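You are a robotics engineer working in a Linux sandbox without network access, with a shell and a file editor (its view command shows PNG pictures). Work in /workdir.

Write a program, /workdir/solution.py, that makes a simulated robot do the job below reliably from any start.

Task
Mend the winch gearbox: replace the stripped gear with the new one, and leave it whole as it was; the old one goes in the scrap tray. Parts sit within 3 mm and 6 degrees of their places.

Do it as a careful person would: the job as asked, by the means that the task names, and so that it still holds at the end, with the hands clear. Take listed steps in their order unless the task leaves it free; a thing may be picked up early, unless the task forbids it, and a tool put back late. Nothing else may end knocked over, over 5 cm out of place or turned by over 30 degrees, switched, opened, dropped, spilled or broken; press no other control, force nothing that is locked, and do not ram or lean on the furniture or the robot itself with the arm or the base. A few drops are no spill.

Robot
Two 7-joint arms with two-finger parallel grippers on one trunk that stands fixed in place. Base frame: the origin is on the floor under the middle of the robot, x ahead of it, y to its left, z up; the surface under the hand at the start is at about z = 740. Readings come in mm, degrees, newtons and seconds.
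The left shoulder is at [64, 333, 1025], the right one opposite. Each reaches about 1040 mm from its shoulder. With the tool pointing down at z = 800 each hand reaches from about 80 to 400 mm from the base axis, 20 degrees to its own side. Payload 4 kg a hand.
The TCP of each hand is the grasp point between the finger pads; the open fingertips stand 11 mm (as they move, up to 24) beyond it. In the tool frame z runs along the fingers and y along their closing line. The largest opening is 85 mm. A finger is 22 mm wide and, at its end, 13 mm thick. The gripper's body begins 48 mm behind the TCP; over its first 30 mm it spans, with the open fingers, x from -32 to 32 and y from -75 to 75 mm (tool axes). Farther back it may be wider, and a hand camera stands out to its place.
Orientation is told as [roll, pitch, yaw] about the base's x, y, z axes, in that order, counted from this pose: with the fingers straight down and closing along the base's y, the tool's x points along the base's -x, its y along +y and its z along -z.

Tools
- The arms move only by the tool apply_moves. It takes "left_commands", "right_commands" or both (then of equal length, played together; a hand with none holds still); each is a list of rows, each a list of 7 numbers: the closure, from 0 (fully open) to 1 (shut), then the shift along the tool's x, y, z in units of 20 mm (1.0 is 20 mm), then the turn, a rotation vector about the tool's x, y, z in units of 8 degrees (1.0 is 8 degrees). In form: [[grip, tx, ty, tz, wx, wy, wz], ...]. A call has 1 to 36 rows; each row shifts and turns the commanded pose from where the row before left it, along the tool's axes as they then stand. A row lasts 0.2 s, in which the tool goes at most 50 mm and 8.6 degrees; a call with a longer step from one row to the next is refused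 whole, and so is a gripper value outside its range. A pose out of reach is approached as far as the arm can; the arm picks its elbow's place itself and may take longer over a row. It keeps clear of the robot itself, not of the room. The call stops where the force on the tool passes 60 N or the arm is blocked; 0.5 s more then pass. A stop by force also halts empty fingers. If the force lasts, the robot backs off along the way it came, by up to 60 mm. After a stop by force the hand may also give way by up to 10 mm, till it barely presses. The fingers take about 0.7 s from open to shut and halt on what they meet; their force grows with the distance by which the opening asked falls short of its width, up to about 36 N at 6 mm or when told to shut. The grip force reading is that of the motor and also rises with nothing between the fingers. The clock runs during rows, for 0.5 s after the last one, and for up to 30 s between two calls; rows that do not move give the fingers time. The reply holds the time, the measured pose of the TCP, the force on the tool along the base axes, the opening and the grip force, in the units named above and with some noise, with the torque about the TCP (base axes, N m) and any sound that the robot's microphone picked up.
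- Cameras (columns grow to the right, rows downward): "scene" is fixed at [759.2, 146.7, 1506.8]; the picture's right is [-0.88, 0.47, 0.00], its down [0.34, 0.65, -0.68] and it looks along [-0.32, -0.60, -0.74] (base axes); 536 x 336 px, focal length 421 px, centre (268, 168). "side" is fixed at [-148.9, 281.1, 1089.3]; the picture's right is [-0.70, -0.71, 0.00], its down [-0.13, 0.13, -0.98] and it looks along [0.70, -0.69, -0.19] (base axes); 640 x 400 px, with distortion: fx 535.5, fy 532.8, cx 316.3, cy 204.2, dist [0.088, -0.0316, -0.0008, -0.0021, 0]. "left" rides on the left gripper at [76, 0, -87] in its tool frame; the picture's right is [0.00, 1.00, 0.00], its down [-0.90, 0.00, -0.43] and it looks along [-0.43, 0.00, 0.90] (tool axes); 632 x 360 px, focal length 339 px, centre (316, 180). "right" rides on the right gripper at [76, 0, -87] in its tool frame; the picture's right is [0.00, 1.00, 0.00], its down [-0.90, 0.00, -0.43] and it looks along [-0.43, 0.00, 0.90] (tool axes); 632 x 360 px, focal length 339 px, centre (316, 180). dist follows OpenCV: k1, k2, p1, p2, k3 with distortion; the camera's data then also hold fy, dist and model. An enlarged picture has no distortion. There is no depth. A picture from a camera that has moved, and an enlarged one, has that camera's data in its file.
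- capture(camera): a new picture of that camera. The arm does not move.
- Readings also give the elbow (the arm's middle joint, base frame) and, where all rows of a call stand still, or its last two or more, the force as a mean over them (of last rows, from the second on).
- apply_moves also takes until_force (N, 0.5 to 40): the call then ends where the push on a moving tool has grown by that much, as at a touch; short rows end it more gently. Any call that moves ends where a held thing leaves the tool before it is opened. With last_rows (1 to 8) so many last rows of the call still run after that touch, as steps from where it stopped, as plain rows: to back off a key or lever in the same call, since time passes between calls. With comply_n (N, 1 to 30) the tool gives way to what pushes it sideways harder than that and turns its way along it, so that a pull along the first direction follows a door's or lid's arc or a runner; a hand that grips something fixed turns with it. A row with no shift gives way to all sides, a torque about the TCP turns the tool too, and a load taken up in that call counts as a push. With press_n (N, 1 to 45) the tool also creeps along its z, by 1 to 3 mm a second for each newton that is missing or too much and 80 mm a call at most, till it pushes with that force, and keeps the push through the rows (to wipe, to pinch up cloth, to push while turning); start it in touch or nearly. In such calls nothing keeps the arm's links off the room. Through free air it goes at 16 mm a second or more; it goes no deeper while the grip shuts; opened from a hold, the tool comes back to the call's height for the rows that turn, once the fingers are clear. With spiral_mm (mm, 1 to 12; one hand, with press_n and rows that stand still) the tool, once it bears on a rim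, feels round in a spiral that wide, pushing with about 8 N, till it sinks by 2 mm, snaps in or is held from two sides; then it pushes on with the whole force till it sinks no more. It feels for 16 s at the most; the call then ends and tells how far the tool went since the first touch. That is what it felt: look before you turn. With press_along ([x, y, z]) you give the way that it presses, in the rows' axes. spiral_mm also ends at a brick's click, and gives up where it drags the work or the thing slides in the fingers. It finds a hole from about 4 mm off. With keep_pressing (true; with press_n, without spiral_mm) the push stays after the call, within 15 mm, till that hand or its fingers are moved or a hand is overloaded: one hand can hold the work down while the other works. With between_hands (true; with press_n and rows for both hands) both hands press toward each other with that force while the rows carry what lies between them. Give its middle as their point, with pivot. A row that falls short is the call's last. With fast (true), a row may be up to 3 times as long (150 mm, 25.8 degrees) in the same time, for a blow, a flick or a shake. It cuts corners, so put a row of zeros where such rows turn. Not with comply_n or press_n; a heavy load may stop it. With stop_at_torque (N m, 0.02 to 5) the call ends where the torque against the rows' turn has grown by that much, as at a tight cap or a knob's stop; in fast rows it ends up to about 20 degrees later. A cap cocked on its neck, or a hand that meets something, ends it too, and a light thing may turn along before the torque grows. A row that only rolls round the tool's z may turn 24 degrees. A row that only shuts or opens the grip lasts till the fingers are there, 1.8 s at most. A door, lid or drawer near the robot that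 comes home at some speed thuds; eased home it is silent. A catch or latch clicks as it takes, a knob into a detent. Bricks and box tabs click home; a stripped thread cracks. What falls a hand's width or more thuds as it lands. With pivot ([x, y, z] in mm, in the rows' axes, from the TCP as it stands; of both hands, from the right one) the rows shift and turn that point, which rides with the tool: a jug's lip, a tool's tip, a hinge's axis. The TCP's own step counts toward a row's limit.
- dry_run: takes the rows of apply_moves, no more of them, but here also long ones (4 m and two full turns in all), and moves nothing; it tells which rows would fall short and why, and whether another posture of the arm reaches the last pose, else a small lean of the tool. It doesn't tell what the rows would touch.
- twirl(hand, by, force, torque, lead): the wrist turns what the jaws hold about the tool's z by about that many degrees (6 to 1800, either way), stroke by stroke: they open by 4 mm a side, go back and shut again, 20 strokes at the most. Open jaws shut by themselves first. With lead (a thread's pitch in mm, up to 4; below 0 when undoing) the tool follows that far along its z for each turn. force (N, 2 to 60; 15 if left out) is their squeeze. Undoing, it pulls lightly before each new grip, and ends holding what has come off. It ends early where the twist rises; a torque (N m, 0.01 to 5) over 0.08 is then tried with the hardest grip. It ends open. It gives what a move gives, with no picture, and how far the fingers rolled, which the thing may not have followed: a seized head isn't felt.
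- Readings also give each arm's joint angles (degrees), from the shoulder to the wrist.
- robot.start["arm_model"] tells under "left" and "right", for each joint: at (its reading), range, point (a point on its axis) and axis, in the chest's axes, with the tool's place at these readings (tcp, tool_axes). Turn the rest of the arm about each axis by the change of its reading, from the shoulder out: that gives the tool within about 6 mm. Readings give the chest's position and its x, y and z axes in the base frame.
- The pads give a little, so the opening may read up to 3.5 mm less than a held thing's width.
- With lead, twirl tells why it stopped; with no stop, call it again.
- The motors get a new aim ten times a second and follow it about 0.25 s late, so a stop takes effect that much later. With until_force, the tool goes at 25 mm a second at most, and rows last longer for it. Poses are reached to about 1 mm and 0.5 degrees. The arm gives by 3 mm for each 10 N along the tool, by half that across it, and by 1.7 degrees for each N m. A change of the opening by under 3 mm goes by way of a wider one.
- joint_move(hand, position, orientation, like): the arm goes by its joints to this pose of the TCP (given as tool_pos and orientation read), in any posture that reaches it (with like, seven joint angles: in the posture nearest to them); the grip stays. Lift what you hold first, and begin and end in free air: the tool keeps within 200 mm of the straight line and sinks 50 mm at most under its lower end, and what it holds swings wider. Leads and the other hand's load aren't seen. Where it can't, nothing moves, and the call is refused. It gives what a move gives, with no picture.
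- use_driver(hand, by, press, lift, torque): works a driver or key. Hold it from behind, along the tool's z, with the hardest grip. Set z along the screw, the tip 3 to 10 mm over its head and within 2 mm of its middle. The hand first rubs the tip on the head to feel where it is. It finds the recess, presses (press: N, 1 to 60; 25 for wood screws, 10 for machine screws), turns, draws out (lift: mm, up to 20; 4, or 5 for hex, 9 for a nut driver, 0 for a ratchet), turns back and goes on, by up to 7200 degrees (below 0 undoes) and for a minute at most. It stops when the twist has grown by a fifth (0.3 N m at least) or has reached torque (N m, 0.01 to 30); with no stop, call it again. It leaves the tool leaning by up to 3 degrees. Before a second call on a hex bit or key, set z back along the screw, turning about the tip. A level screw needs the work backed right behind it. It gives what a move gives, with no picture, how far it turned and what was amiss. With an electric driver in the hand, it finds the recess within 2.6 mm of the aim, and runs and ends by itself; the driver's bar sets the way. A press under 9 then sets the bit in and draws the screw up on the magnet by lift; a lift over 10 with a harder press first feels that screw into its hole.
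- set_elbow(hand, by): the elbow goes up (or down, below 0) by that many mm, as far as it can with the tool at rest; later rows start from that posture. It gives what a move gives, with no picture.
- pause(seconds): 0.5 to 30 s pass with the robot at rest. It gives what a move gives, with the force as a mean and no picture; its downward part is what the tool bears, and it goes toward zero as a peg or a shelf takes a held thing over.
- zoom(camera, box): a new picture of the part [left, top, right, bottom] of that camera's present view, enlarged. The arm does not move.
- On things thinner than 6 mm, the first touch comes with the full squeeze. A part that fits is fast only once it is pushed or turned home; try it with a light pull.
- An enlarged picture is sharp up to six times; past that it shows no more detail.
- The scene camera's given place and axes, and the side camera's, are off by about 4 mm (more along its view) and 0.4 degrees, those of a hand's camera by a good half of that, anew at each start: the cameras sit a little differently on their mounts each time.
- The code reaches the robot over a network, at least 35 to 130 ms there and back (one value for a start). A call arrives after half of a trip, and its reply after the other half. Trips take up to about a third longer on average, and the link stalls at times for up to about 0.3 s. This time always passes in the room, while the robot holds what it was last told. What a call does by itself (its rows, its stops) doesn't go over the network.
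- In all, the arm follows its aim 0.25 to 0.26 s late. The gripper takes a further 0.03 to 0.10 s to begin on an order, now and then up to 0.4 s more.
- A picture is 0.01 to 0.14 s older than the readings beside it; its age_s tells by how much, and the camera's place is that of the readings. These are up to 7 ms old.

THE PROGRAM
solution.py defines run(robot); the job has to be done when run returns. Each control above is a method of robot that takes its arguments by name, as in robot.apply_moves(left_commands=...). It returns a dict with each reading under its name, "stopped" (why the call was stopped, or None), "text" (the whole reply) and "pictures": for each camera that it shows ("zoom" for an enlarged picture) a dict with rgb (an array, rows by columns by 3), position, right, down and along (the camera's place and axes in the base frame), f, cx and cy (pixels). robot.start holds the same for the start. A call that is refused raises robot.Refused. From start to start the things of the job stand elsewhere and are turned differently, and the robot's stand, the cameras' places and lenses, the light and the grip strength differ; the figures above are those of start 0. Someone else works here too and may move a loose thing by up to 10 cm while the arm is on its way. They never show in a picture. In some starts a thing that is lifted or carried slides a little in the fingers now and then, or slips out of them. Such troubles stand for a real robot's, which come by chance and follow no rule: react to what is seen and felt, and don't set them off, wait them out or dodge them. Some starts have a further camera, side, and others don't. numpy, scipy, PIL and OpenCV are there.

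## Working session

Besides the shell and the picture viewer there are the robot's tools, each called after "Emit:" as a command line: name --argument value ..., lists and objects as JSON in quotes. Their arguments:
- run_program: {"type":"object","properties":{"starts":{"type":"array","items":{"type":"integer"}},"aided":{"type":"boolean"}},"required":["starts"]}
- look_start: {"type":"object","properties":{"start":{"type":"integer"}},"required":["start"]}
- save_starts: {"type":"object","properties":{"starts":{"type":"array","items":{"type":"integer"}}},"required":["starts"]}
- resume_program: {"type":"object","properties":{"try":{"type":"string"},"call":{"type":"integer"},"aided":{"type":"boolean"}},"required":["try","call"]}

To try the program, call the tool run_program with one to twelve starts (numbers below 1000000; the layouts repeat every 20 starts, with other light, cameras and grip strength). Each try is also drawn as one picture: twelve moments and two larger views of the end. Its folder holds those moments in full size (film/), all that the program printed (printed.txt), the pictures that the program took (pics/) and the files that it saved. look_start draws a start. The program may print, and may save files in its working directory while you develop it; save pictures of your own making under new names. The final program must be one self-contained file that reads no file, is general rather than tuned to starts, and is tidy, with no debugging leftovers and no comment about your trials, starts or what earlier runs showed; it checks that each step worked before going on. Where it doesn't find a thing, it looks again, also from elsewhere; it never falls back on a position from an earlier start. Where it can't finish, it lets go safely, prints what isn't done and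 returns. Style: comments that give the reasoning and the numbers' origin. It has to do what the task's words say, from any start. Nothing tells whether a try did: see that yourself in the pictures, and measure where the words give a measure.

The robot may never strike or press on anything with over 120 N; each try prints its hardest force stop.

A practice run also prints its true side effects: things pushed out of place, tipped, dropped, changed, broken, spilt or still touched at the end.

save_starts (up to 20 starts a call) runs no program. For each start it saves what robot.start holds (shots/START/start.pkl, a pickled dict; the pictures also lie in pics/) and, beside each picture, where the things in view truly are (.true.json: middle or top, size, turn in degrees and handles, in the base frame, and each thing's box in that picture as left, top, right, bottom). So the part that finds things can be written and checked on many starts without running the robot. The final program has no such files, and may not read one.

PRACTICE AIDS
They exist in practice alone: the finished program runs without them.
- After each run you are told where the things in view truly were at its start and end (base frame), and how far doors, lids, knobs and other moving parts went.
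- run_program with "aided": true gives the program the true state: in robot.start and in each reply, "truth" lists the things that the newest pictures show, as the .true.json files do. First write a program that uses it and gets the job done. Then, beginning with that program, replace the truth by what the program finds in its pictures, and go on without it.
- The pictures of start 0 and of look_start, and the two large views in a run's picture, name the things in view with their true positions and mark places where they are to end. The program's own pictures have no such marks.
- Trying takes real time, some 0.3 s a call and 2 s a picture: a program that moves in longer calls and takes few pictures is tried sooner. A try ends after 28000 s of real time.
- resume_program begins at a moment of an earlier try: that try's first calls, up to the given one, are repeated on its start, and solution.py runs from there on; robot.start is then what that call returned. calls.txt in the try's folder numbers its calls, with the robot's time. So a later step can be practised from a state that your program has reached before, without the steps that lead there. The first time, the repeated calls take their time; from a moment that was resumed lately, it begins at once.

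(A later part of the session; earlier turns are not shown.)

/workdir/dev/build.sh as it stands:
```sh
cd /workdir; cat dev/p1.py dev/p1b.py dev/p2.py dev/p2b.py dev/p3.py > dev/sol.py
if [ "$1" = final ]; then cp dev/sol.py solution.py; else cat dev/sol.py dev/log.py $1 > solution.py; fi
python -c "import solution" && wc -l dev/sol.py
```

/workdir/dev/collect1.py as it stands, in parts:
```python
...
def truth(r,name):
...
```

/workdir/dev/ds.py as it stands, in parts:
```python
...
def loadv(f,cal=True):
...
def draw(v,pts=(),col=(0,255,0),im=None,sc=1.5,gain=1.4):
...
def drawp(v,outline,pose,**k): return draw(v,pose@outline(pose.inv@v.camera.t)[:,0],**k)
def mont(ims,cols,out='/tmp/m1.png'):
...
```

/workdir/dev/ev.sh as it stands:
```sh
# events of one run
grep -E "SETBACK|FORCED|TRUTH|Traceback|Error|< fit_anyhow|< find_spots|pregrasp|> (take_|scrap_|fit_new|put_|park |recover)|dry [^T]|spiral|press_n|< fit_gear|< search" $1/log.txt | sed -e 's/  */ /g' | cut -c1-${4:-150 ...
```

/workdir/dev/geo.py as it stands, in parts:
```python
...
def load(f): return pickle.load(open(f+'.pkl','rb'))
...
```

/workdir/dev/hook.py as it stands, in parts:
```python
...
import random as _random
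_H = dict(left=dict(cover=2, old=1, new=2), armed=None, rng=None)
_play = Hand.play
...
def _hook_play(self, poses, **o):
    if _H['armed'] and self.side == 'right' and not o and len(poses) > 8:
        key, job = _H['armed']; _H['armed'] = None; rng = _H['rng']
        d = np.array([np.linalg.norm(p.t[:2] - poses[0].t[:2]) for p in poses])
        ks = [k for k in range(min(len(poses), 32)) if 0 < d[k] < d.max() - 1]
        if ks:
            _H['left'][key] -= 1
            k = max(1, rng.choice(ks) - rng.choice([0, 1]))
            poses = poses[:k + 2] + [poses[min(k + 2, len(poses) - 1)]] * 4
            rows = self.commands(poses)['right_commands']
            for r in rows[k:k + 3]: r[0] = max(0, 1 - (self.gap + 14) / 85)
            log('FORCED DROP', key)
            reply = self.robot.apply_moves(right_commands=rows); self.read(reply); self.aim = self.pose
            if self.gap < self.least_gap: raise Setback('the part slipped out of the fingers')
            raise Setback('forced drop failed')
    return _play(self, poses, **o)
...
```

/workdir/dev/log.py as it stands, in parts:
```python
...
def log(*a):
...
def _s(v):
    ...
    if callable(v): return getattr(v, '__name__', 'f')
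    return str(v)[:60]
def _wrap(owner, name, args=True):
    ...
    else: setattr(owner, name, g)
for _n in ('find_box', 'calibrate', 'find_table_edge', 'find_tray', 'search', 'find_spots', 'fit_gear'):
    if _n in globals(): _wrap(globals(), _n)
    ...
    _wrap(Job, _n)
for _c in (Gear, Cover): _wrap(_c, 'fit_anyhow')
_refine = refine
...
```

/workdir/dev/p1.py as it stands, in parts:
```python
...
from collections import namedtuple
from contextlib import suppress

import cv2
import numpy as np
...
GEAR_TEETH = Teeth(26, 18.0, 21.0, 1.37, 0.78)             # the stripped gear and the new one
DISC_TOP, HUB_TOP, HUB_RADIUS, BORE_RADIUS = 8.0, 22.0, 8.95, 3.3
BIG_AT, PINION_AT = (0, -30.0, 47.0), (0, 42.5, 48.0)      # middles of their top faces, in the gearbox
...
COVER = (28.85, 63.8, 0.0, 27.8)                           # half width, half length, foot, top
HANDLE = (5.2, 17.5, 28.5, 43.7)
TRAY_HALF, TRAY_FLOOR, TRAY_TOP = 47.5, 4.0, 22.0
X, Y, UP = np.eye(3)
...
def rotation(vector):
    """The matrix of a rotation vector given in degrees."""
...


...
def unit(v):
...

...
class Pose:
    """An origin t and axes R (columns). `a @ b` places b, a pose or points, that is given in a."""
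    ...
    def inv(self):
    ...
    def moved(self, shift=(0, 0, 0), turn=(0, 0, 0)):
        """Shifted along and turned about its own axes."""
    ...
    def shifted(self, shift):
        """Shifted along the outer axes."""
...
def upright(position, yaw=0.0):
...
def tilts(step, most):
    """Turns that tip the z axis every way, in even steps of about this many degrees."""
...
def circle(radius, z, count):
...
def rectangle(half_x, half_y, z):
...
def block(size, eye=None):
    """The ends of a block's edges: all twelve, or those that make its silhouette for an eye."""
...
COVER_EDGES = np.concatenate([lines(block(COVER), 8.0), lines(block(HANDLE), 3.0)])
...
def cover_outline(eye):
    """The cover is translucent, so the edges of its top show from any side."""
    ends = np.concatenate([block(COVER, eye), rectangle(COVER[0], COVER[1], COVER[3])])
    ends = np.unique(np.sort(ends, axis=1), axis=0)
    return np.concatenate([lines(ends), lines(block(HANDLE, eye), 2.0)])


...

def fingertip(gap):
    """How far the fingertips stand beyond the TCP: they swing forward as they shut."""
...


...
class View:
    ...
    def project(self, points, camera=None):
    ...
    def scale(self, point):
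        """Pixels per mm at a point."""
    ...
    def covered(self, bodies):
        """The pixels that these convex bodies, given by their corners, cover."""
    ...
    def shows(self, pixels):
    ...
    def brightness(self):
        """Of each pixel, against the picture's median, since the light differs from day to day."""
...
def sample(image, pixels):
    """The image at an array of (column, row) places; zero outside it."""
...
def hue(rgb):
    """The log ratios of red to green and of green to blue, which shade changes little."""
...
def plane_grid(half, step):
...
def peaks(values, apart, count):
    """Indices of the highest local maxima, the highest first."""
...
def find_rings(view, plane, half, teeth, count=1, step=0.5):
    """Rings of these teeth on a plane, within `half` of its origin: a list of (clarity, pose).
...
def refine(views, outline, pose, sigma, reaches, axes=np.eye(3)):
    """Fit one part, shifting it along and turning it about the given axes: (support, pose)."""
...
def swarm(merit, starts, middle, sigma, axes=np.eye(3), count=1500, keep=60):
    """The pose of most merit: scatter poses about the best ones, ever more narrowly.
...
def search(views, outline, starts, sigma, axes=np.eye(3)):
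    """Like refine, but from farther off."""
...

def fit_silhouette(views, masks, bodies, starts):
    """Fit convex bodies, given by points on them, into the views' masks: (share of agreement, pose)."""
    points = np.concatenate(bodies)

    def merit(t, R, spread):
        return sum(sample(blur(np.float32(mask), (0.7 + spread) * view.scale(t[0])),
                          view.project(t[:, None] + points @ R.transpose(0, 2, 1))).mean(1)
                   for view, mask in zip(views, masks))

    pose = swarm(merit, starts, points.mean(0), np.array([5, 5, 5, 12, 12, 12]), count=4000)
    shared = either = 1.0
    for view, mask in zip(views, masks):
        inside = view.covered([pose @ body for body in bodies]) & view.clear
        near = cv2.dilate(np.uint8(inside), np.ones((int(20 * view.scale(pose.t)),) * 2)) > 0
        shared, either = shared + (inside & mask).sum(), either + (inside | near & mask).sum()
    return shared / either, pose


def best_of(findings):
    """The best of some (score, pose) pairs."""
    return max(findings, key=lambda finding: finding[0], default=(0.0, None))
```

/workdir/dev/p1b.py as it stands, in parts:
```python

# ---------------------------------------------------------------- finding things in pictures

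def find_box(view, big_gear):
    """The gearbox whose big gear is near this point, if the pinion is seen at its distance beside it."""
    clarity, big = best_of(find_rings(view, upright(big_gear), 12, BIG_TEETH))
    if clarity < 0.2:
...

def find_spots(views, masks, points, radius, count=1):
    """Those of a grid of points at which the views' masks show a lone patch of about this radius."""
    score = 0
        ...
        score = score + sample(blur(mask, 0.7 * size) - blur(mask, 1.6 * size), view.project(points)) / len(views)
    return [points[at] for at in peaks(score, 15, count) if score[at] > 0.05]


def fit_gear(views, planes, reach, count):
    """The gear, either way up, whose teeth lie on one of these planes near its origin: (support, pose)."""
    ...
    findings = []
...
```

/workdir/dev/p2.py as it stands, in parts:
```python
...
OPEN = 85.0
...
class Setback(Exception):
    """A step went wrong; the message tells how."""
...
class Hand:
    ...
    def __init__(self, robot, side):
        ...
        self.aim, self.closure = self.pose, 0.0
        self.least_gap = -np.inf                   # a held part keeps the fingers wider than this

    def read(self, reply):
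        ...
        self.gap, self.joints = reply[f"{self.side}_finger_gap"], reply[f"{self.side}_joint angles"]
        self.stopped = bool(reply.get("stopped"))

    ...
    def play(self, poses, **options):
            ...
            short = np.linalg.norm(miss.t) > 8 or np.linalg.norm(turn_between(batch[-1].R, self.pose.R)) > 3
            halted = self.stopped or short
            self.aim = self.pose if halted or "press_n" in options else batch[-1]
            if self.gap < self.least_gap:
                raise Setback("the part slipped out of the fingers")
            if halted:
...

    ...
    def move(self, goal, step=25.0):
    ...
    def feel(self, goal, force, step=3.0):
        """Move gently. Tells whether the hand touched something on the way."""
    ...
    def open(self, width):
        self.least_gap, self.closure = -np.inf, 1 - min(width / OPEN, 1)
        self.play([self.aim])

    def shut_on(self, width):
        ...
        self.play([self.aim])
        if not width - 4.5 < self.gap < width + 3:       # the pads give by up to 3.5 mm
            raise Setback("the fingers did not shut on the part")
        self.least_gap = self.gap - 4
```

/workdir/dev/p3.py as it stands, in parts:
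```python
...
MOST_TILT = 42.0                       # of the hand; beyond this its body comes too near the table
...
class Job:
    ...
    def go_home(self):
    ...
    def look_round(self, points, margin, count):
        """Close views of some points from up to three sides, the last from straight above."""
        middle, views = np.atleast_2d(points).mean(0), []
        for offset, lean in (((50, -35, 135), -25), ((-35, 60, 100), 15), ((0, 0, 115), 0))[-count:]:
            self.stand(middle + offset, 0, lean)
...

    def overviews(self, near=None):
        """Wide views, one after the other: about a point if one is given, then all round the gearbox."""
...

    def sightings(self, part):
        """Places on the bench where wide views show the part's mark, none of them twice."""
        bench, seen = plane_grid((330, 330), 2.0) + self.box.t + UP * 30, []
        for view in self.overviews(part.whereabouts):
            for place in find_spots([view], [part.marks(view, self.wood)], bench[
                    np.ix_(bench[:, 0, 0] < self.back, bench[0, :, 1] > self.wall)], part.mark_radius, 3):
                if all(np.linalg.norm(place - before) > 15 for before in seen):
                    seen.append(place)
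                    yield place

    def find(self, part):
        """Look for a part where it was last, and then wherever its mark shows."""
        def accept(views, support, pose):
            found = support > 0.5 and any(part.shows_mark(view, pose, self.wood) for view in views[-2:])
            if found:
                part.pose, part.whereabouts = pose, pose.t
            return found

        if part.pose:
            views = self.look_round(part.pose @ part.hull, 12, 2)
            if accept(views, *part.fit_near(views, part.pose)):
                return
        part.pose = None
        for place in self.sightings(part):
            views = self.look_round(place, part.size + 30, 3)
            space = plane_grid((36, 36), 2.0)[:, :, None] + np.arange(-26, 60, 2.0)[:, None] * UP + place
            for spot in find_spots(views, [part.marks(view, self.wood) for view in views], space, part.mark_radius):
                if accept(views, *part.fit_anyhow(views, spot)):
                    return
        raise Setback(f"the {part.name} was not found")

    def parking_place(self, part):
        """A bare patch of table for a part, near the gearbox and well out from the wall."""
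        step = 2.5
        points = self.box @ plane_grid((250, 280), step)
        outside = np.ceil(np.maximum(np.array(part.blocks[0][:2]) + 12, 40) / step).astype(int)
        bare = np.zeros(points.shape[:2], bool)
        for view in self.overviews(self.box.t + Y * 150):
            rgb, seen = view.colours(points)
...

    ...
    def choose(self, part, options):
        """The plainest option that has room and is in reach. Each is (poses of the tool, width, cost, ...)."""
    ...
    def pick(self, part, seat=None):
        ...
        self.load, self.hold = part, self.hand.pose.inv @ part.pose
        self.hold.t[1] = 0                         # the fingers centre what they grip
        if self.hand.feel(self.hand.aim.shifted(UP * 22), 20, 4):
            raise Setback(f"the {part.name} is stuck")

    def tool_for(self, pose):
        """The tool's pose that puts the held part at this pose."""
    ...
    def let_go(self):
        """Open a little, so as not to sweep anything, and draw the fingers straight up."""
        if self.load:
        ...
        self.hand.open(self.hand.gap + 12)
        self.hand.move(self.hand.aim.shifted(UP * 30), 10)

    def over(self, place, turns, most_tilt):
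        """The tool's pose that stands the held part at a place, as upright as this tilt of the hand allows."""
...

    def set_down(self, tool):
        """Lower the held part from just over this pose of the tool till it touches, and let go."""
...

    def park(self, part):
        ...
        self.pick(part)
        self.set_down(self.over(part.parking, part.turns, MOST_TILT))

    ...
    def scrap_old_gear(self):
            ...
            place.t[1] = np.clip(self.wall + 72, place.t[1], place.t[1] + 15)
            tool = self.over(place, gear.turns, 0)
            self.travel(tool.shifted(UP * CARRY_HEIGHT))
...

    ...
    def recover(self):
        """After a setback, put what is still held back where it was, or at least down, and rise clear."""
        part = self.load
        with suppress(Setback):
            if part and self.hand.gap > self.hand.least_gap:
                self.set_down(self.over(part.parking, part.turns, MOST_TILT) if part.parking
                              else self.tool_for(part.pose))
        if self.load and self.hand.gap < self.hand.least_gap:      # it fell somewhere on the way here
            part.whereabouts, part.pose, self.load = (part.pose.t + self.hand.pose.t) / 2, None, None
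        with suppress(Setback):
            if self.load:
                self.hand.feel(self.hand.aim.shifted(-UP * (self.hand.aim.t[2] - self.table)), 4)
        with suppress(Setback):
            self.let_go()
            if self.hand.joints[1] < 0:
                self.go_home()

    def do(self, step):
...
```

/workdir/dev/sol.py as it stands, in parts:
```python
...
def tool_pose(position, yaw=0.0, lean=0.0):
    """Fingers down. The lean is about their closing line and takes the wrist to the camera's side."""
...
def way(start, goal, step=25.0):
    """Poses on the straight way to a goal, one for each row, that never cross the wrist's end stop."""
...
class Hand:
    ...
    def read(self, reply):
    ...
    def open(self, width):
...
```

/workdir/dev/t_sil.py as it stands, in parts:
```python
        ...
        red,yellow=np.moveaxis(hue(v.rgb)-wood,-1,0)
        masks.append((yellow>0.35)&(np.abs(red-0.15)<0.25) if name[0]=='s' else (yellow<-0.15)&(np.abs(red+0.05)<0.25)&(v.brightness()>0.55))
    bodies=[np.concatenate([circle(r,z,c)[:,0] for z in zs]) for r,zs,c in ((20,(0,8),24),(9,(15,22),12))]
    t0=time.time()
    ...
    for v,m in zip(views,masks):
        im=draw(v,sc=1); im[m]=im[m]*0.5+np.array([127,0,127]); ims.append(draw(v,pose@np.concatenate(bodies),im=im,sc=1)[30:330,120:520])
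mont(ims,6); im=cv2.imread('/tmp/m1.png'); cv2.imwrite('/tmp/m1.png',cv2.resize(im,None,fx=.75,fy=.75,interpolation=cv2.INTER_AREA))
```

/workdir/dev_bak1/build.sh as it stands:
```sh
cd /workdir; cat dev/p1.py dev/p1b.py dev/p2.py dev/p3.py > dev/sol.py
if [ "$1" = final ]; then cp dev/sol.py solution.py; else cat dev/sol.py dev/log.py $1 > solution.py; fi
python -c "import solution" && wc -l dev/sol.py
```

View /tmp/m1.png

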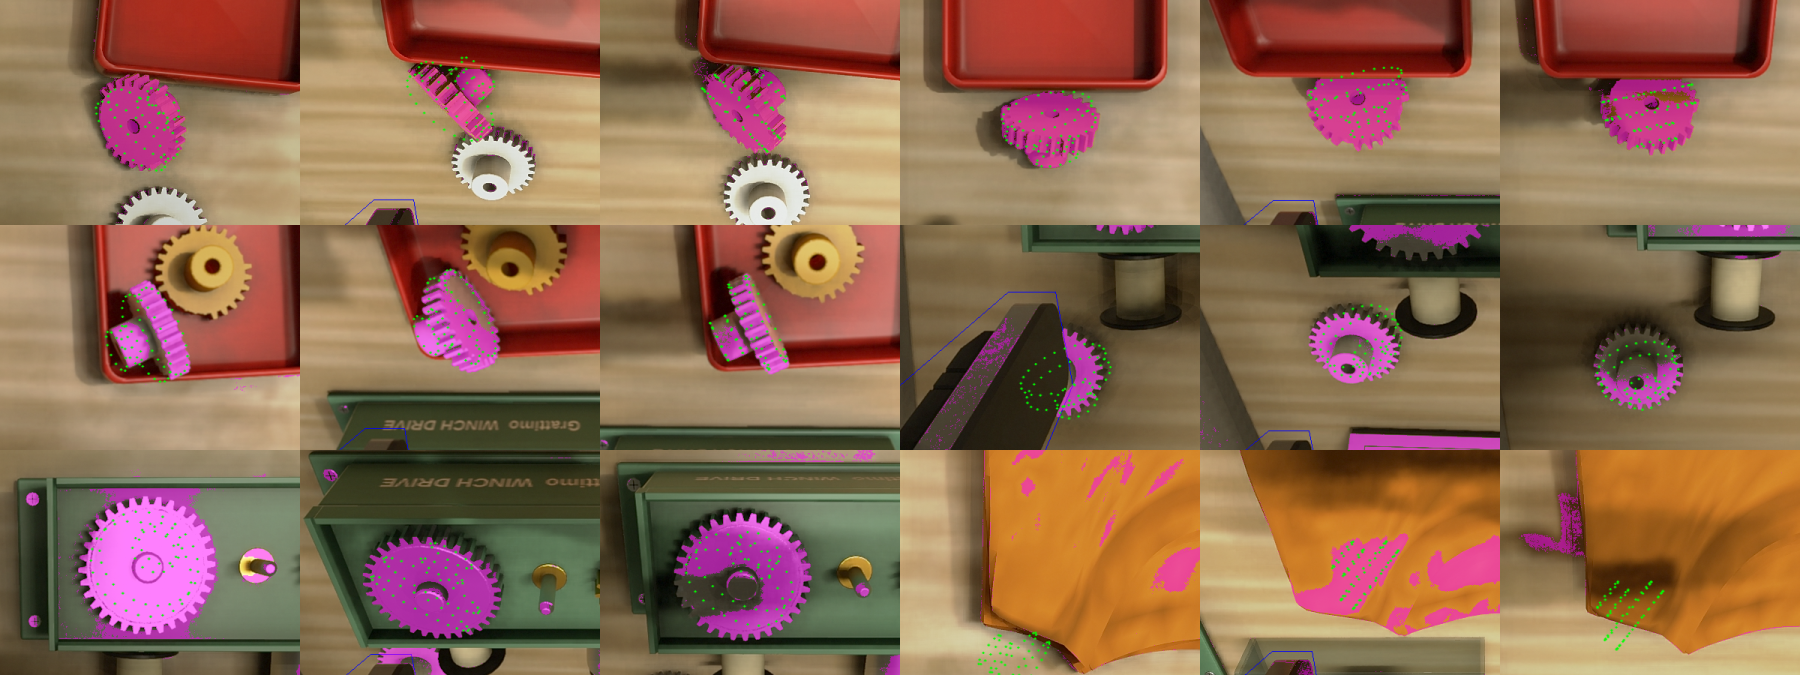

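```bash
cd /workdir; export OMP_NUM_THREADS=1; python - <<'E'
p=open('dev/p1.py').read()
a=p.index("def fit_silhouette"); b=p.index("def best_of")
p=p[:a]+'''def fit_silhouette(views, masks, bodies, starts):
    """Fit convex bodies, given by points on them, to the views' masks: (share of agreement, pose).

    A mask is 1 where a pixel surely is the part's, and 0 where it surely isn't.
    """
    shrink = 3                                     # about a pixel to the mm is enough
    gains = [cv2.resize(np.float32((mask - 0.5) * view.clear), None, None, 1 / shrink, 1 / shrink, cv2.INTER_AREA)
             for view, mask in zip(views, masks)]

    def merit(t, R, spread):
        total = np.zeros(len(t))
        for view, gain in zip(views, gains):
            shapes = [np.int32(np.clip(view.project(t[:, None] + body @ R.transpose(0, 2, 1)), -1e4, 1e4) / shrink)
                      for body in bodies]
            for k, shape in enumerate(zip(*shapes)):
                inside = np.zeros(gain.shape, np.uint8)
                for pixels in shape:
                    cv2.fillConvexPoly(inside, cv2.convexHull(pixels), 1)
                total[k] += gain[inside > 0].sum()
        return total

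    pose = swarm(merit, starts, np.concatenate(bodies).mean(0), np.array([5, 5, 5, 12, 12, 12]), count=2500)
    shared = either = 1.0
    for view, mask in zip(views, masks):
        inside = view.covered([pose @ body for body in bodies])
        near = cv2.dilate(np.uint8(inside), np.ones((int(20 * view.scale(pose.t)),) * 2))
        shared += (inside * mask)[view.clear].sum()
        either += np.maximum(inside, near * mask)[view.clear].sum()
    return shared / either, pose


'''+p[b:]
open('dev/p1.py','w').write(p)
p=open('dev/t_sil.py').read()
a=p.index("        masks.append("); b=p.index("    bodies=")
p=p[:a]+'''        ramp=lambda v,a,b: np.clip((v-a)/(b-a),0,1)
        masks.append(ramp(yellow,.2,.45)*ramp(red,.55,.35)*ramp(red,-.15,-.05) if name[0]=='s' else ramp(yellow,-.06,-.2)*ramp(red,.35,.2)*ramp(red,-.35,-.25)*ramp(v.brightness(),.25,.5))
'''+p[b:]
p=p.replace("im[m]=im[m]*0.5+np.array([127,0,127]);","im=np.uint8(im*(1-m[...,None]/2)+m[...,None]*np.array([127,0,127]));").replace("(20,(0,8),24),(9,(15,22),12)","(20,(0,8),16),(9,(8,22),12)")
open('dev/t_sil.py','w').write(p)
E
bash dev/build.sh dev/hook.py; python dev/t_sil.py
```

```text
1162 dev/sol.py
017_start221 21 0.85 [ 482.8 -457.4  752.3] 125 true [ 482. -458.  753.] 127 4.8s
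017_start223 34 0.81 [ 532.8 -397.7  755.7] 117 true [ 532. -398.  753.] 125 4.7s
017_start230 45 0.71 [ 493.6 -347.2  763.7] 91 true [ 493. -348.  763.] 90 4.9s
017_start232 32 0.60 [ 747.3 -518.9  737.7] 84 true [ 734. -514.  751.] 0 5.1s
017_start232 37 0.65 [ 633.4 -469.3  786. ] 176 true [ 729. -510.  751.] 0 5.0s
017_start221 27 0.30 [ 572.9 -259.9  759.5] 89 true [ 482. -458.  753.] 127 5.2s
```

View /tmp/m1.png

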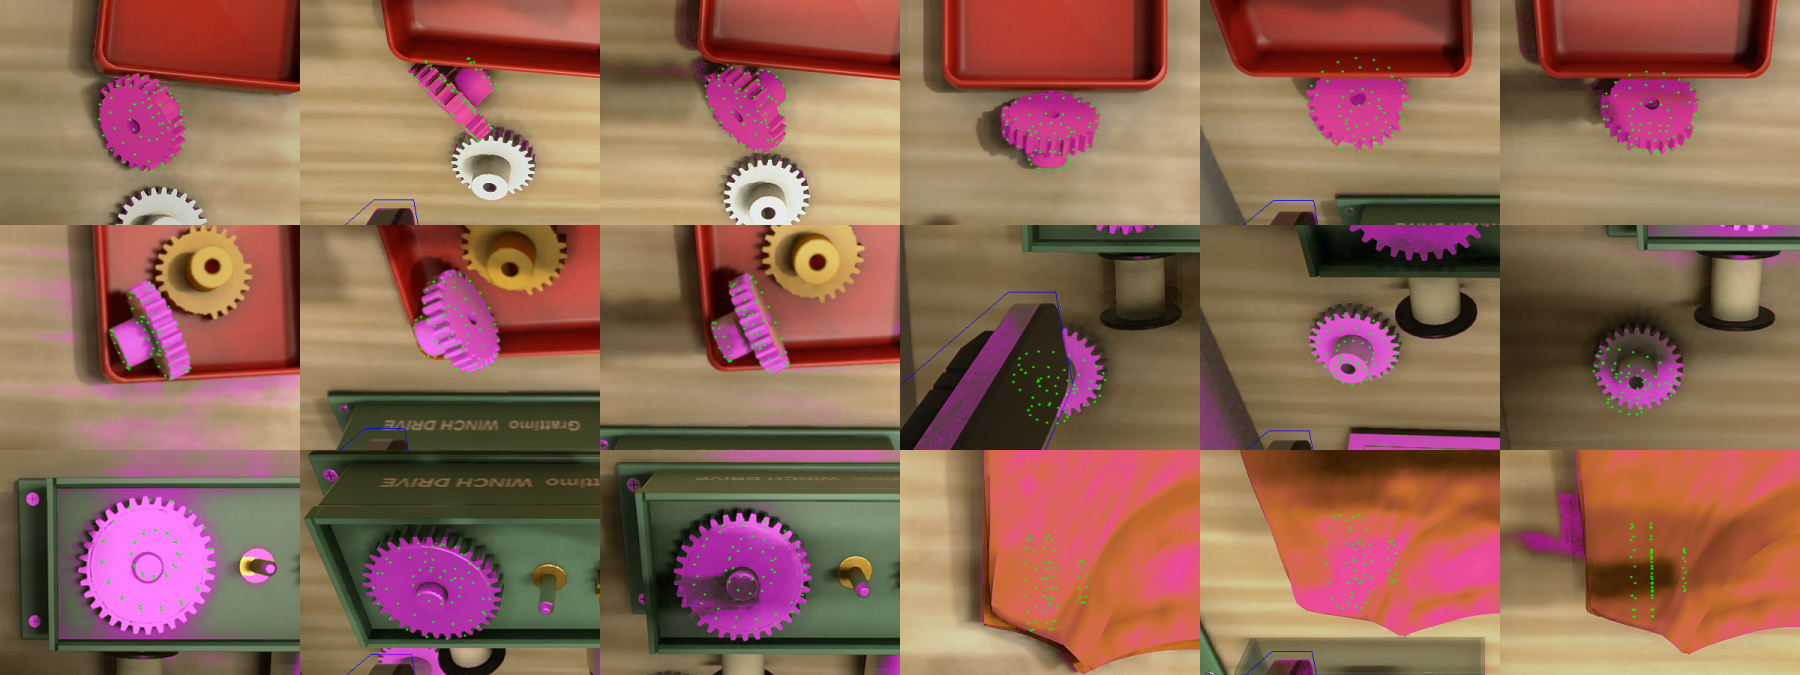

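```bash
cd /workdir; export OMP_NUM_THREADS=1; cat > dev/p2b.py <<'E'


# ---------------------------------------------------------------- the loose parts

def ramp(value, none, full):
    return np.clip((value - none) / (full - none), 0, 1)


def pinches(shoulder, yaws, most_lean):
    """Poses of the tool on what stands on a shoulder: the fingertips' lowest corner stays 3.5 mm over that."""
    for yaw in yaws:
        for lean in range(-most_lean, most_lean + 1, 12):
            corner = np.array([FINGER_HALF * np.sign(lean), 0, fingertip(25)])
            beside = corner[0] * np.cos(np.radians(2 * lean))       # so that the pads cover the middle
            yield shoulder @ upright(UP * 3.5, yaw) @ tool_pose(-X * beside, 0, lean).moved(-corner)


class Part:
    """A loose part. It has a mark, a patch of telling colour, by which it is spotted wherever it lies.

    Each kind tells how much the pixels of a view look like its mark (marks), fits itself to close views
    (fit_near a pose, or fit_anyhow about its mark) and lists poses of the tool on it, with widths (holds).
    """

    def __init__(self, name):
        self.name = name
        self.pose = None                           # as it was seen last; None if that no longer holds
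        self.whereabouts = None                    # a point at which to begin a search
        self.parking = None                        # its place on the table

    def shows_mark(self, view, pose, wood):
        pixels = view.project(pose @ self.mark)
        marked = sample(np.float32(self.marks(view, wood)), pixels)[view.shows(pixels)]
        return marked.size > 0 and marked.mean() > 0.35

    def sits_at(self, seat):
        """Within half of the task's 3 mm and 6 degrees."""
        return np.linalg.norm(self.pose.t - seat.t) < 1.5 and self.pose.tilt < 3


class Gear(Part):
    blocks = [(GEAR_TEETH.tip, GEAR_TEETH.tip, 0.0, DISC_TOP), (HUB_RADIUS, HUB_RADIUS, DISC_TOP, HUB_TOP)]
    bodies = [np.concatenate([circle(size[0] - 0.5, z, 16)[:, 0] for z in size[2:]]) for size in blocks]
    hull = np.concatenate(bodies)
    mark, mark_radius, radius = circle(14, DISC_TOP / 2, 24)[:, 0], 17.0, 25.0
    outline = staticmethod(gear_outline)
    turns = range(-180, 180, 15)                   # ways in which it may stand in its parking place

    def __init__(self, name, brass):
        super().__init__(name)
        self.brass = brass

    def marks(self, view, wood):
        """Against the wood, brass is yellow and white is blue. The tray is redder, the gearbox greener."""
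        red, yellow = np.moveaxis(hue(view.rgb) - wood, -1, 0)
        if self.brass:
            return ramp(yellow, 0.2, 0.45) * ramp(red, 0.55, 0.35) * ramp(red, -0.15, -0.05)
        return (ramp(yellow, -0.08, -0.2) * ramp(red, 0.35, 0.2) * ramp(red, -0.35, -0.25)
                * ramp(view.brightness(), 0.25, 0.5))

    def fit_near(self, views, pose):
        return fit_teeth(views, [pose.moved(UP * DISC_TOP)], 20)

    def fit_anyhow(self, views, masks, spot):
        """By its teeth if they face upward, else by its silhouette, for which more agreement is asked."""
        finding = fit_teeth(views, [Pose(spot, R) for R in tilts(13, 39)], 14)
        if finding[0] > FOUND:
            return finding
        share, pose = fit_silhouette(views, masks, self.bodies, [Pose(spot, R).moved(-UP * 7) for R in tilts(13, 180)])
        return share - 0.1, pose

    def holds(self):
        """By the hub. If it lies far over, also across the disc, or by the disc's two faces."""
        yaws = range(0, 360, 15)
        for hold in pinches(Pose(UP * DISC_TOP), yaws, 84):
            yield hold, 2 * HUB_RADIUS
        for yaw in yaws if self.pose.tilt > 30 else ():
            middle = upright(UP * DISC_TOP / 2, yaw)
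            for lean in range(-180, 180, 10):
                yield middle @ tool_pose((0, 0, 0), 0, lean).moved(-UP * 17), 2 * GEAR_TEETH.tip
            for hold in pinches(middle.moved(turn=X * 90).moved(UP * (HUB_RADIUS - 1.5)), (0, 180), 0):
                yield hold, DISC_TOP


class Cover(Part):
    blocks = [COVER, HANDLE]
    hull = np.concatenate([block(size).reshape(-1, 3) for size in blocks])
    mark, mark_radius, radius = np.linspace([0, -12, 37], [0, 12, 37], 9), 10.0, 75.0
    outline = staticmethod(cover_outline)
    turns = (0, 180)

    def marks(self, view, wood):
        """The handle is black, or dark grey through the cover; shaded wood is yellower, the gearbox greener."""
        red, yellow = np.moveaxis(hue(view.rgb) - wood, -1, 0)
        dark = view.brightness()
        return np.maximum(ramp(dark, 0.5, 0.3), ramp(dark, 0.8, 0.6) * ramp(yellow, -0.05, -0.12)) * ramp(red, -0.4, -0.28)

    def fit_near(self, views, pose):
        return search(views, cover_outline, [pose], np.full(6, 2))

    def fit_anyhow(self, views, masks, spot):
        """Try it standing, propped up, on either side, and rolled over on its handle and an edge.

        Its ends are alike, so it counts as turned the lesser way.
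        """
        findings = []
        for lies in ([np.eye(3)], tilts(8, 56), *([rotation(Y * roll)] for roll in (90, -90, 145, -145))):
            starts = [(upright(spot, yaw) @ Pose(R=R)).moved(-self.mark.mean(0)) for R in lies for yaw in range(-90, 90, 4)]
            _, pose = search(views, lambda eye: COVER_EDGES, starts, np.array([4, 4, 4, 3, 3, 3]))
            pose = pose.moved(turn=UP * 180 * (abs(pose.yaw) > 90))
            findings.append(refine(views, cover_outline, pose, np.full(6, 2), (2, 1.5, 1, 0.7)))
        return best_of(findings)

    def holds(self):
        """By the handle. If that is underneath, by an end wall, with one finger inside."""
        for yaws, width in (((0, 180), 2 * HANDLE[1]), ((90, 270), 2 * HANDLE[0])):
            for hold in pinches(Pose(UP * COVER[3]), yaws, 84):
                yield hold, width
        for end in (-1, 1) if self.pose.tilt > 110 else ():
            inside = Pose([0, end * (COVER[1] - COVER_WALL / 2), 20]).moved(turn=Y * 180)
            for hold in pinches(inside, (0, 180), 48):
                yield hold, COVER_WALL
E
python - <<'E'
p=open('dev/p1b.py').read()
a=p.index("def fit_gear")
p=p[:a]+'''def fit_teeth(views, planes, reach):
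    """The gear whose upper face lies on one of these planes, near its origin: (support, pose)."""
    rings = [(clarity, ring, view) for view in views for plane in planes
             for clarity, ring in find_rings(view, plane, reach, GEAR_TEETH, 2, 0.6)]
    findings = []
    for _, ring, view in sorted(rings, key=lambda found: -found[0])[:2 + len(planes) // 8]:
        _, pose = refine([view], gear_outline, ring.moved(-UP * DISC_TOP), [4, 4, 6, 5, 5, 3], (1.5, 1, 1))
        findings.append(refine(views, gear_outline, pose, [3, 3, 5, 3, 3, 3], (2, 1.5, 1, 0.7, 0.5)))
    return best_of(findings)
'''
p=p.replace("# ---------------------------------------------------------------- finding things in pictures\n","""# ---------------------------------------------------------------- finding things in pictures

FOUND = 0.5              # the support from which a fit counts: right ones get 0.6 to 0.9, wrong ones about 0.3

""")
open('dev/p1b.py','w').write(p)
p=open('dev/p1.py').read()
p=p.replace("HANDLE = (5.2","COVER_WALL = 2.5\nHANDLE = (5.2")
p=p.replace("def fingertip(gap):","FINGER_HALF = 11.0       # half of a finger's width\n\n\ndef fingertip(gap):")
open('dev/p1.py','w').write(p)
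p=open('dev/log.py').read()
p=p.replace("'fit_gear')","'fit_teeth', 'fit_silhouette')").replace("'search',","")
p=p.replace("_wrap(_c, 'fit_anyhow')","_wrap(_c, 'fit_anyhow'); _wrap(_c, 'fit_near')").replace("return str(v)[:60]","return str(v)[:60] if np.size(v) < 10 else '.'")
open('dev/log.py','w').write(p)
E
sed -i 's/< fit_gear|< search/< fit_near/' dev/ev.sh
bash dev/build.sh dev/hook.py; grep -A3 "find_spots (v[0-9]*) " runs/017_start227/log.txt | grep -E "find_spots" | cut -c1-120| head -3;  grep -E "find_spots \(v[0-9]*,|fit_anyhow  " runs/017_start227/log.txt | cut -c1-120| head -6
cat > dev/t_cov.py <<'E'
from ds import *
np.set_printoptions(precision=1,suppress=True,linewidth=200)
cases=[('017_start222',14),('017_start232',56),('017_start232',51),('017_start227',14),('017_start227',19)]
ims=[];c=Cover('c')
for d,n in cases:
    views=[loadv(f'runs/{d}/v{n+i:02d}') for i in range(3)]
    wood=pickle.load(open(views[0].name+'.pkl','rb'))['wood']
    masks=[c.marks(v,wood) for v in views]
    place=views[2].tool.t-UP*115
    space = plane_grid((36, 36), 2.0)[:, :, None] + np.arange(-26, 60, 2.0)[:, None] * UP + place
    spot=find_spots(views,masks,space,10)[0]
    t0=time.time(); s,pose=c.fit_anyhow(views,masks,spot); tr=views[0].truth['gearbox cover']
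    print(d,n,'%.2f'%s,pose@(UP*22),'%.0f %.0f'%(pose.tilt,pose.yaw),'true',tr['centre'],tr['tilt'],tr['yaw']+90,'spot',spot,tr.get('handles'),[c.shows_mark(v,pose,wood) for v in views],'%.1fs'%(time.time()-t0))
    for v,m in zip(views,masks):
        im=draw(v,sc=1); im=np.uint8(im*(1-m[...,None]/2)+m[...,None]*np.array([127,0,127])); ims.append(drawp(v,cover_outline,pose,im=im,sc=1))
mont(ims,3); im=cv2.imread('/tmp/m1.png'); cv2.imwrite('/tmp/m1.png',cv2.resize(im,None,fx=.7,fy=.7,interpolation=cv2.INTER_AREA))
E
python dev/t_cov.py
```

```text
1195 dev/sol.py
  65.6   < find_spots (v13) ([ 580.  -304.1  769.3],[ 500.  -522.1  769.3],[ 622.  -522.1  769.3]) cpu 0.0
 117.1   < find_spots (v18) ([ 466.  -518.1  769.3],[ 640.  -276.1  769.3],[ 672.  -518.1  769.3]) cpu 0.0
  74.7   < find_spots (v14,v15,v16) ([ 560.  -304.1  803.3]) cpu 0.1
  74.7   < fit_anyhow  (0.63,<[ 547.4 -323.1  775. ] y-3.7 t31.3>) cpu 20.3
 126.0   < find_spots (v19,v20,v21) ([ 460.  -522.1  775.3]) cpu 0.1
 126.0   < fit_anyhow  (0.23,<[ 468.9 -568.   769.8] y64.7 t110.9>) cpu 20.3
 155.8   < find_spots (v22,v23,v24) ([ 660.  -278.1  743.3]) cpu 0.1
 155.8   < fit_anyhow  (0.58,<[ 638.4 -277.1  779.4] y2.6 t144.5>) cpu 19.2
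017_start222 14 0.55 [ 769.9 -409.1  759.1] 147 9 true [768.0, -410.0, 761.0] 145 9.0 spot [ 774.7 -406.4  744.5] [[776.0, -408.0, 749.0]] [np.True_, np.True_, np.True_] 19.0s
017_start232 56 0.59 [ 722.2 -314.5  761.6] 144 20 true [722.0, -315.0, 761.0] 145 20.0 spot [ 720.1 -306.3  757.5] [[730.0, -312.0, 749.0]] [np.True_, np.True_, np.True_] 17.5s
017_start232 51 0.69 [ 657.2 -351.6  790.2] 32 20 true [657.0, -352.0, 791.0] 32 24.0 spot [ 660.2 -338.3  796.4] [[662.0, -345.0, 803.0]] [np.True_, np.True_, np.True_] 19.6s
017_start227 14 0.19 [ 588.9 -272.5  767.7] 87 1 true [556.0, -315.0, 794.0] 31 1.0 spot [ 572.1 -267.8  752.6] [[561.0, -309.0, 807.0]] [np.True_, np.True_, np.True_] 18.4s
017_start227 19 0.25 [ 505.5 -441.9  774.9] 95 0 true [652.0, -277.0, 761.0] 145 3.0 spot [ 503.1 -446.1  763.6] [[660.0, -276.0, 749.0]] [np.False_, np.True_, np.False_] 18.5s
```

View /tmp/m1.png

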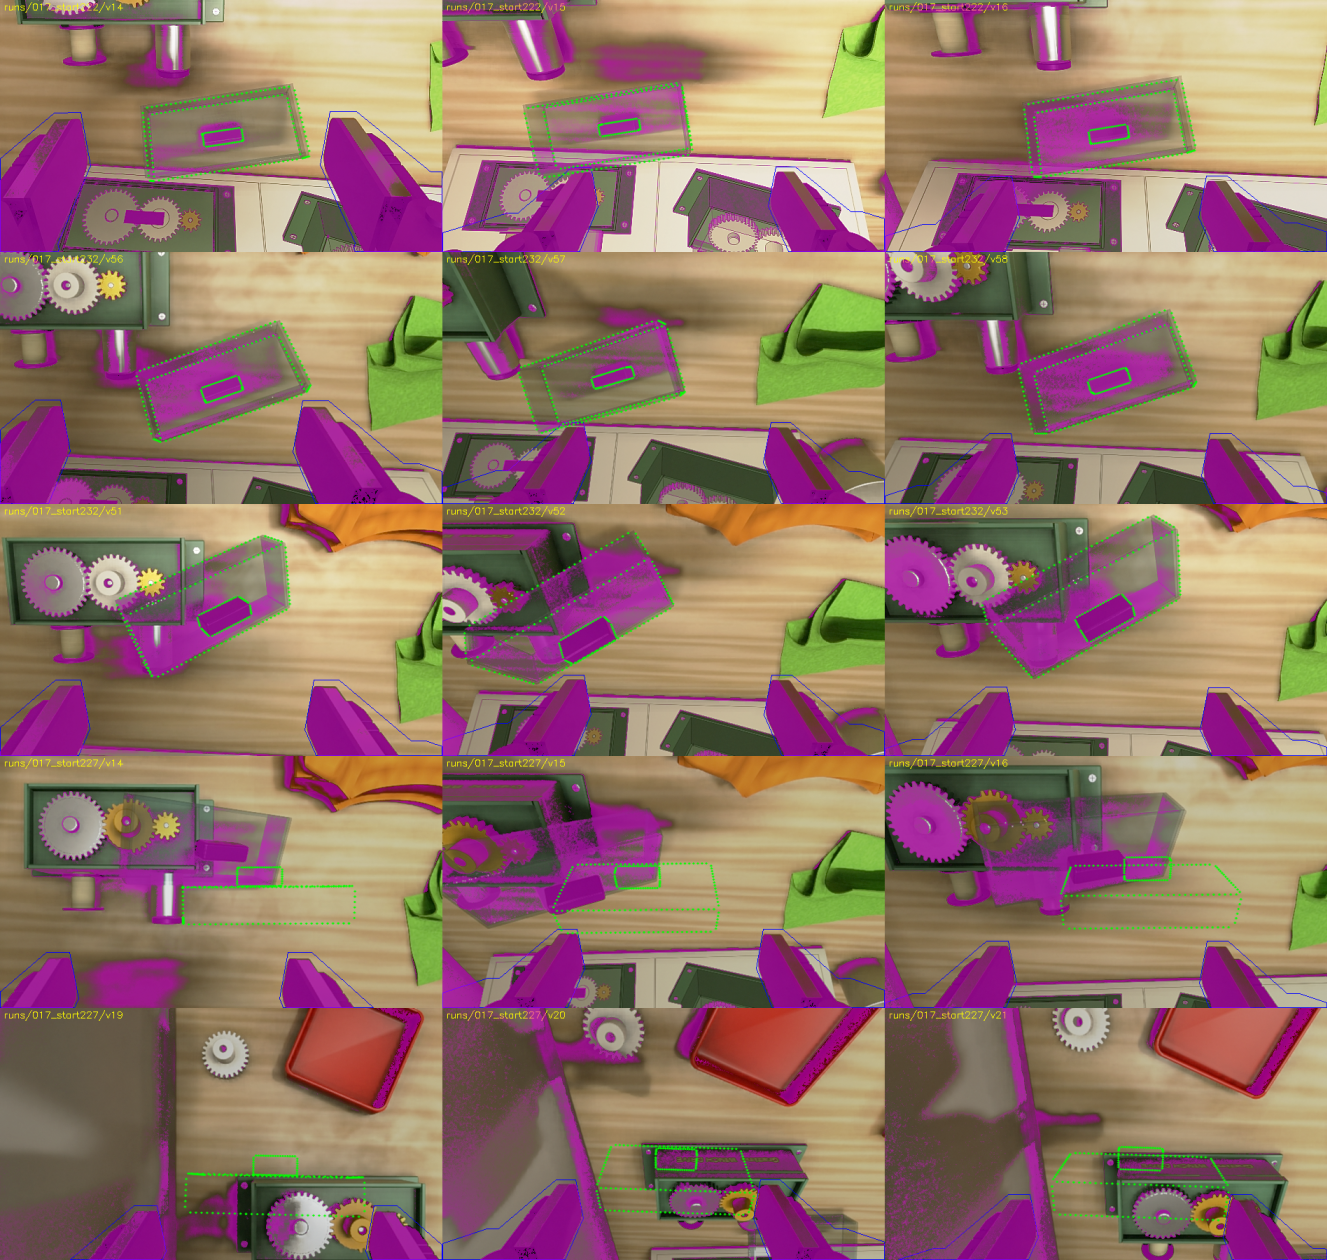

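```bash
cd /workdir; export OMP_NUM_THREADS=1; python - <<'E'
p=open('dev/p2b.py').read()
a=p.index('        """The handle is black, or'); b=p.index("    def fit_near(self, views, pose):\n        return search")
p=p[:a]+'''        """The handle is black, or dark grey through the cover. The gearbox's shaded sides are green."""
        return ramp(np.log(view.brightness() + 0.01), 0, -1.5) * ramp(hue(view.rgb)[..., 0] - wood[0], -0.4, -0.28)

'''+p[b:]
p=p.replace("marked.mean() > 0.35","marked.mean() > 0.25")
p=p.replace('''            findings.append(refine(views, cover_outline, pose, np.full(6, 2), (2, 1.5, 1, 0.7)))
''','''            findings.append(refine(views, cover_outline, pose, np.full(6, 2), (2, 1.5, 1, 0.7)))
            if findings[-1][0] > 0.65:
                break
''')
open('dev/p2b.py','w').write(p)
p=open('dev/p1.py').read()
p=p.replace('''    """The cover is translucent, so the edges of its top show from any side."""
    ends = np.concatenate([block(COVER, eye), rectangle(COVER[0], COVER[1], COVER[3])])
''','''    """Its silhouette, and the edges of its top or of its rim, whichever is turned to the eye."""
    ends = np.concatenate([block(COVER, eye), rectangle(COVER[0], COVER[1], COVER[3] if eye[2] > 0 else 0)])
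''')
open('dev/p1.py','w').write(p)

p=open('dev/p2.py').read()
p=p.replace('''        self.least_gap = -np.inf                   # a held part keeps the fingers wider than this
''','''        self.held_gap = None                       # the opening on a held part; None while none is held
''')
p=p.replace('''        self.stopped = bool(reply.get("stopped"))''','''        self.stopped = reply.get("stopped") or ""''')
p=p.replace('''            halted = self.stopped or short
''','''            halted = bool(self.stopped) or short
''')
p=p.replace('''            if self.gap < self.least_gap:
                raise Setback''','''            if self.held_gap is not None and (self.gap < self.held_gap / 2 - 1 or "left the tool" in self.stopped):
                self.held_gap = None
                raise Setback''')
p=p.replace("self.least_gap, self.closure = -np.inf, 1 - min(width / OPEN, 1)","self.held_gap, self.closure = None, 1 - min(width / OPEN, 1)")
p=p.replace('''        if not width - 4.5 < self.gap < width + 3:       # the pads give by up to 3.5 mm
            raise Setback("the fingers did not shut on the part")
        self.least_gap = self.gap - 4''','''        if not 0.9 * width - 4 < self.gap < width + 4:       # the pads give by up to 3.5 mm
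            raise Setback("the fingers did not shut on the part")
        self.held_gap = self.gap''')
open('dev/p2.py','w').write(p)

p=open('dev/p3.py').read()
p=p.replace("((50, -35, 135), -25)","((65, -40, 135), -25)")
a=p.index("    def sightings"); b=p.index("    def parking_place")
p=p[:a]+'''    def sightings(self, part):
        """Places on the bench where wide views show the part's mark: the likelier first, and none twice."""
        bench = plane_grid((330, 330), 2.0) + self.box.t + UP * 30
        bench = bench[np.ix_(bench[:, 0, 0] < self.back + 10, bench[0, :, 1] > self.wall + 10)]
        tried = [self.box @ BIG_AT] * (part.whereabouts is None)
        near = self.box.t if part.whereabouts is None else part.whereabouts
        for view in self.overviews(part.whereabouts):
            spots = find_spots([view], [part.marks(view, self.wood)], bench, part.mark_radius, 5)
            spots.sort(key=lambda spot: -spot[0] / (200 + np.linalg.norm(spot[1] - near)))
            for _, place in spots[:3]:
                if all(np.linalg.norm((place - before)[:2]) > 18 for before in tried):
                    tried.append(place)
                    yield place

    def find(self, part):
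        """Look for a part where it was last, and then wherever its mark shows."""
        def accept(views, support, pose):
            found = (support > FOUND and any(part.shows_mark(view, pose, self.wood) for view in views[-2:])
                     and np.linalg.norm(pose.t - self.box @ BIG_AT + UP * 12) > 14)      # not the steel gear
            if found:
                part.pose, part.whereabouts = pose, pose.t
            return found

        if part.pose:
            views = self.look_round(part.pose @ part.hull, 12, 2)
            if accept(views, *part.fit_near(views, part.pose)):
                return
        part.pose = None
        for place in self.sightings(part):
            views = self.look_round(place, part.radius + 30, 3)
            masks = [part.marks(view, self.wood) for view in views]
            space = place + plane_grid((30, 30), 2.0)[:, :, None] + np.arange(-26, 60, 2.0)[:, None] * UP
            for _, spot in find_spots(views, masks, space, part.mark_radius, 1):
                if accept(views, *part.fit_anyhow(views, masks, spot)):
                    return
        raise Setback(f"the {part.name} was not found")

'''+p[b:]
p=p.replace('''        self.hold.t[1] = 0                         # the fingers centre what they grip
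''','''        self.hold.t[1] = hold.inv.t[1]             # the fingers centre what they grip
''')
p=p.replace('''        """Open a little, so as not to sweep anything, and draw the fingers straight up."""''','''        """Open a little, so as not to sweep anything, and draw the fingers straight out."""''')
p=p.replace("self.hand.move(self.hand.aim.shifted(UP * 30), 10)","self.hand.move(self.hand.aim.moved(-UP * 35), 10)")
a=p.index("    def over("); b=p.index("    def set_down")
p=p[:a]+'''    def over(self, place, most_tilt):
        """The tool's pose that stands the held part at a place, as upright as this tilt of the hand allows."""
        options = []
        for turn, tilt in product(self.load.turns, np.arange(most_tilt, -1, -7)):
            tool = self.tool_for(place.moved(turn=UP * turn))
            left = max(0, 180 - tool.tilt - tilt)
            tool = Pose(R=rotation(unit(np.cross(tool.R[:, 2], -UP)) * left) @ tool.R)
            foot = (tool @ self.hold).t * [1, 1, 0] + UP * (tool @ self.hold @ self.load.hull)[:, 2].min()
            options.append(([tool.shifted(place.t - foot)], self.hand.gap, 2 * left + abs(turn) * (self.load is self.cover)))
        return self.choose(self.load, options)[0][0]

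'''+p[b:]
p=p.replace("self.over(part.parking, part.turns, MOST_TILT)","self.over(part.parking, MOST_TILT)").replace("self.over(place, gear.turns, 0)","self.over(place, 0)")
a=p.index("        part = self.load\n        with suppress"); b=p.index("    def do(")
p=p[:a]+'''        part = self.load
        with suppress(Setback):
            if self.hand.held_gap is not None:
                self.set_down(self.over(part.parking, MOST_TILT) if part.parking else self.tool_for(part.pose))
        with suppress(Setback):
            if self.hand.held_gap is not None:
                self.hand.feel(self.hand.aim.shifted(-UP * (self.hand.aim.t[2] - self.table)), 4)
        if self.load and self.hand.held_gap is None:               # it fell somewhere on the way here
            part.whereabouts, part.pose, self.load = (part.pose.t + self.hand.pose.t) / 2, None, None
        with suppress(Setback):
            self.let_go()
            if self.hand.joints[1] < 0:
                self.go_home()

'''+p[b:]
open('dev/p3.py','w').write(p)
p=open('dev/p1.py').read()
p=p.replace("from contextlib import suppress\n","from contextlib import suppress\nfrom itertools import product\n")
open('dev/p1.py','w').write(p)
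p=open('dev/p1b.py').read()
p=p.replace('''radius, count=1):
    """Those of a grid of points at which the views' masks show a lone patch of about this radius."""''','''radius, count):
    """Where on a grid of points the views' masks show a lone patch of about this radius: (score, point)s."""''')
p=p.replace("return [points[at] for at in peaks(score, 15, count) if score[at] > 0.05]","return [(score[at], points[at]) for at in peaks(score, 15, count) if score[at] > 0.04]")
open('dev/p1b.py','w').write(p)
p=open('dev/hook.py').read()
p=p.replace("if self.gap < self.least_gap: raise Setback('the part slipped out of the fingers')\n            raise Setback('forced drop failed')","self.held_gap = None; raise Setback('the part slipped out of the fingers')")
p=p.replace("cover=2, old=1, new=2","cover=1, old=1, new=1")
open('dev/hook.py','w').write(p)
E
sed -i "s/spot=find_spots(views,masks,space,10)\[0\]/spot=find_spots(views,masks,space,10,1)[0][1]/; s/,19)\]/,22)]/" dev/t_cov.py
bash dev/build.sh dev/hook.py; python dev/t_cov.py; grep -B3 "parking_place  " runs/017_start222/log.txt | cut -c1-150
```

```text
1201 dev/sol.py
017_start222 14 0.57 [ 769.6 -409.1  759.7] 148 9 true [768.0, -410.0, 761.0] 145 9.0 spot [ 772.7 -406.4  748.5] [[776.0, -408.0, 749.0]] [np.True_, np.True_, np.True_] 18.3s
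017_start232 56 0.67 [ 722.3 -314.5  761.5] 145 20 true [722.0, -315.0, 761.0] 145 20.0 spot [ 726.1 -310.3  749.5] [[730.0, -312.0, 749.0]] [np.True_, np.True_, np.True_] 15.4s
017_start232 51 0.72 [ 657.2 -351.6  790.3] 32 20 true [657.0, -352.0, 791.0] 32 24.0 spot [ 660.2 -340.3  798.4] [[662.0, -345.0, 803.0]] [np.True_, np.True_, np.True_] 7.7s
017_start227 14 0.64 [ 555.1 -314.6  794. ] 31 -4 true [556.0, -315.0, 794.0] 31 1.0 spot [ 560.1 -315.8  808.6] [[561.0, -309.0, 807.0]] [np.True_, np.True_, np.True_] 18.3s
017_start227 22 0.67 [ 651.1 -276.3  761.1] 145 3 true [652.0, -277.0, 761.0] 145 3.0 spot [ 658.9 -276.7  745. ] [[660.0, -276.0, 749.0]] [np.True_, np.True_, np.True_] 16.2s
  39.6    #23 1  [636.8, -492.3, 918.7] [0.1, -0.1, 0.0] F [-0.8, -0.4, -0.5] gap 85.2  elb 311   
  42.8    #24 13  [596.8, -343.4, 960.7] [0.1, -0.1, -0.1] F [-0.2, 0.1, -0.3] gap 85.2  elb 398   
  42.8    look v11 (360, 632) <[ 596.8 -343.4  960.7] y-0.1 t0.1>
  42.8   < parking_place  <[ 735.5 -322.5  740.1] y-0.1 t0.0> cpu 0.1
```

```bash
cd /workdir; export OMP_NUM_THREADS=1; cat > dev/t_park.py <<'E'
from ds import *
import re
ims=[]
for d in sorted(glob.glob('runs/014*')+glob.glob('runs/017*')):
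    L=open(d+'/log.txt').read()
    m=re.search(r'> parking_place cover.*?look (v\d+).*?< parking_place  <\[(.*?)\]',L,re.S)
    v=loadv(d+'/'+m[1]); p=pickle.load(open(v.name+'.pkl','rb')); box=Pose(*p['box']); wood=p['wood']
    off=np.array(m[2].split(),float)-box.t
    print(d[-3:],off[:2].round(),end='; ')
    if np.abs(off[:2]-[30,170]).max()>12:
        t=hue(v.rgb)-wood; bare=(cv2.medianBlur(np.float32(np.abs(t).max(-1)),5)<0.16)|(v.rgb[...,0]>245)
        im=draw(v,sc=1); ims.append(im.copy()); im[~bare]=im[~bare]/2+np.array([127,0,127]); ims.append(im)
mont(ims[:12],4); im=cv2.imread('/tmp/m1.png'); cv2.imwrite('/tmp/m1.png',cv2.resize(im,None,fx=.7,fy=.7,interpolation=cv2.INTER_AREA))
E
python dev/t_park.py
```

```text
201 [ 67. 170.]; 202 [ 30. 170.]; 203 [ 30. 170.]; 204 [ 31. 170.]; 205 [ 30. 170.]; 206 [ 30. 170.]; 207 [ 30. 170.]; 208 [ 30. 170.]; 209 [ 30. 170.]; 210 [ 31. 170.]; 212 [ 30. 170.]; 214 [ 30. 170.]; 221 [ 30. 170.]; 222 [ 98. 170.]; 223 [ 29. 170.]; 227 [ 30. 170.]; 230 [ 29. 170.]; 232 [ 30. 170.]; 
```

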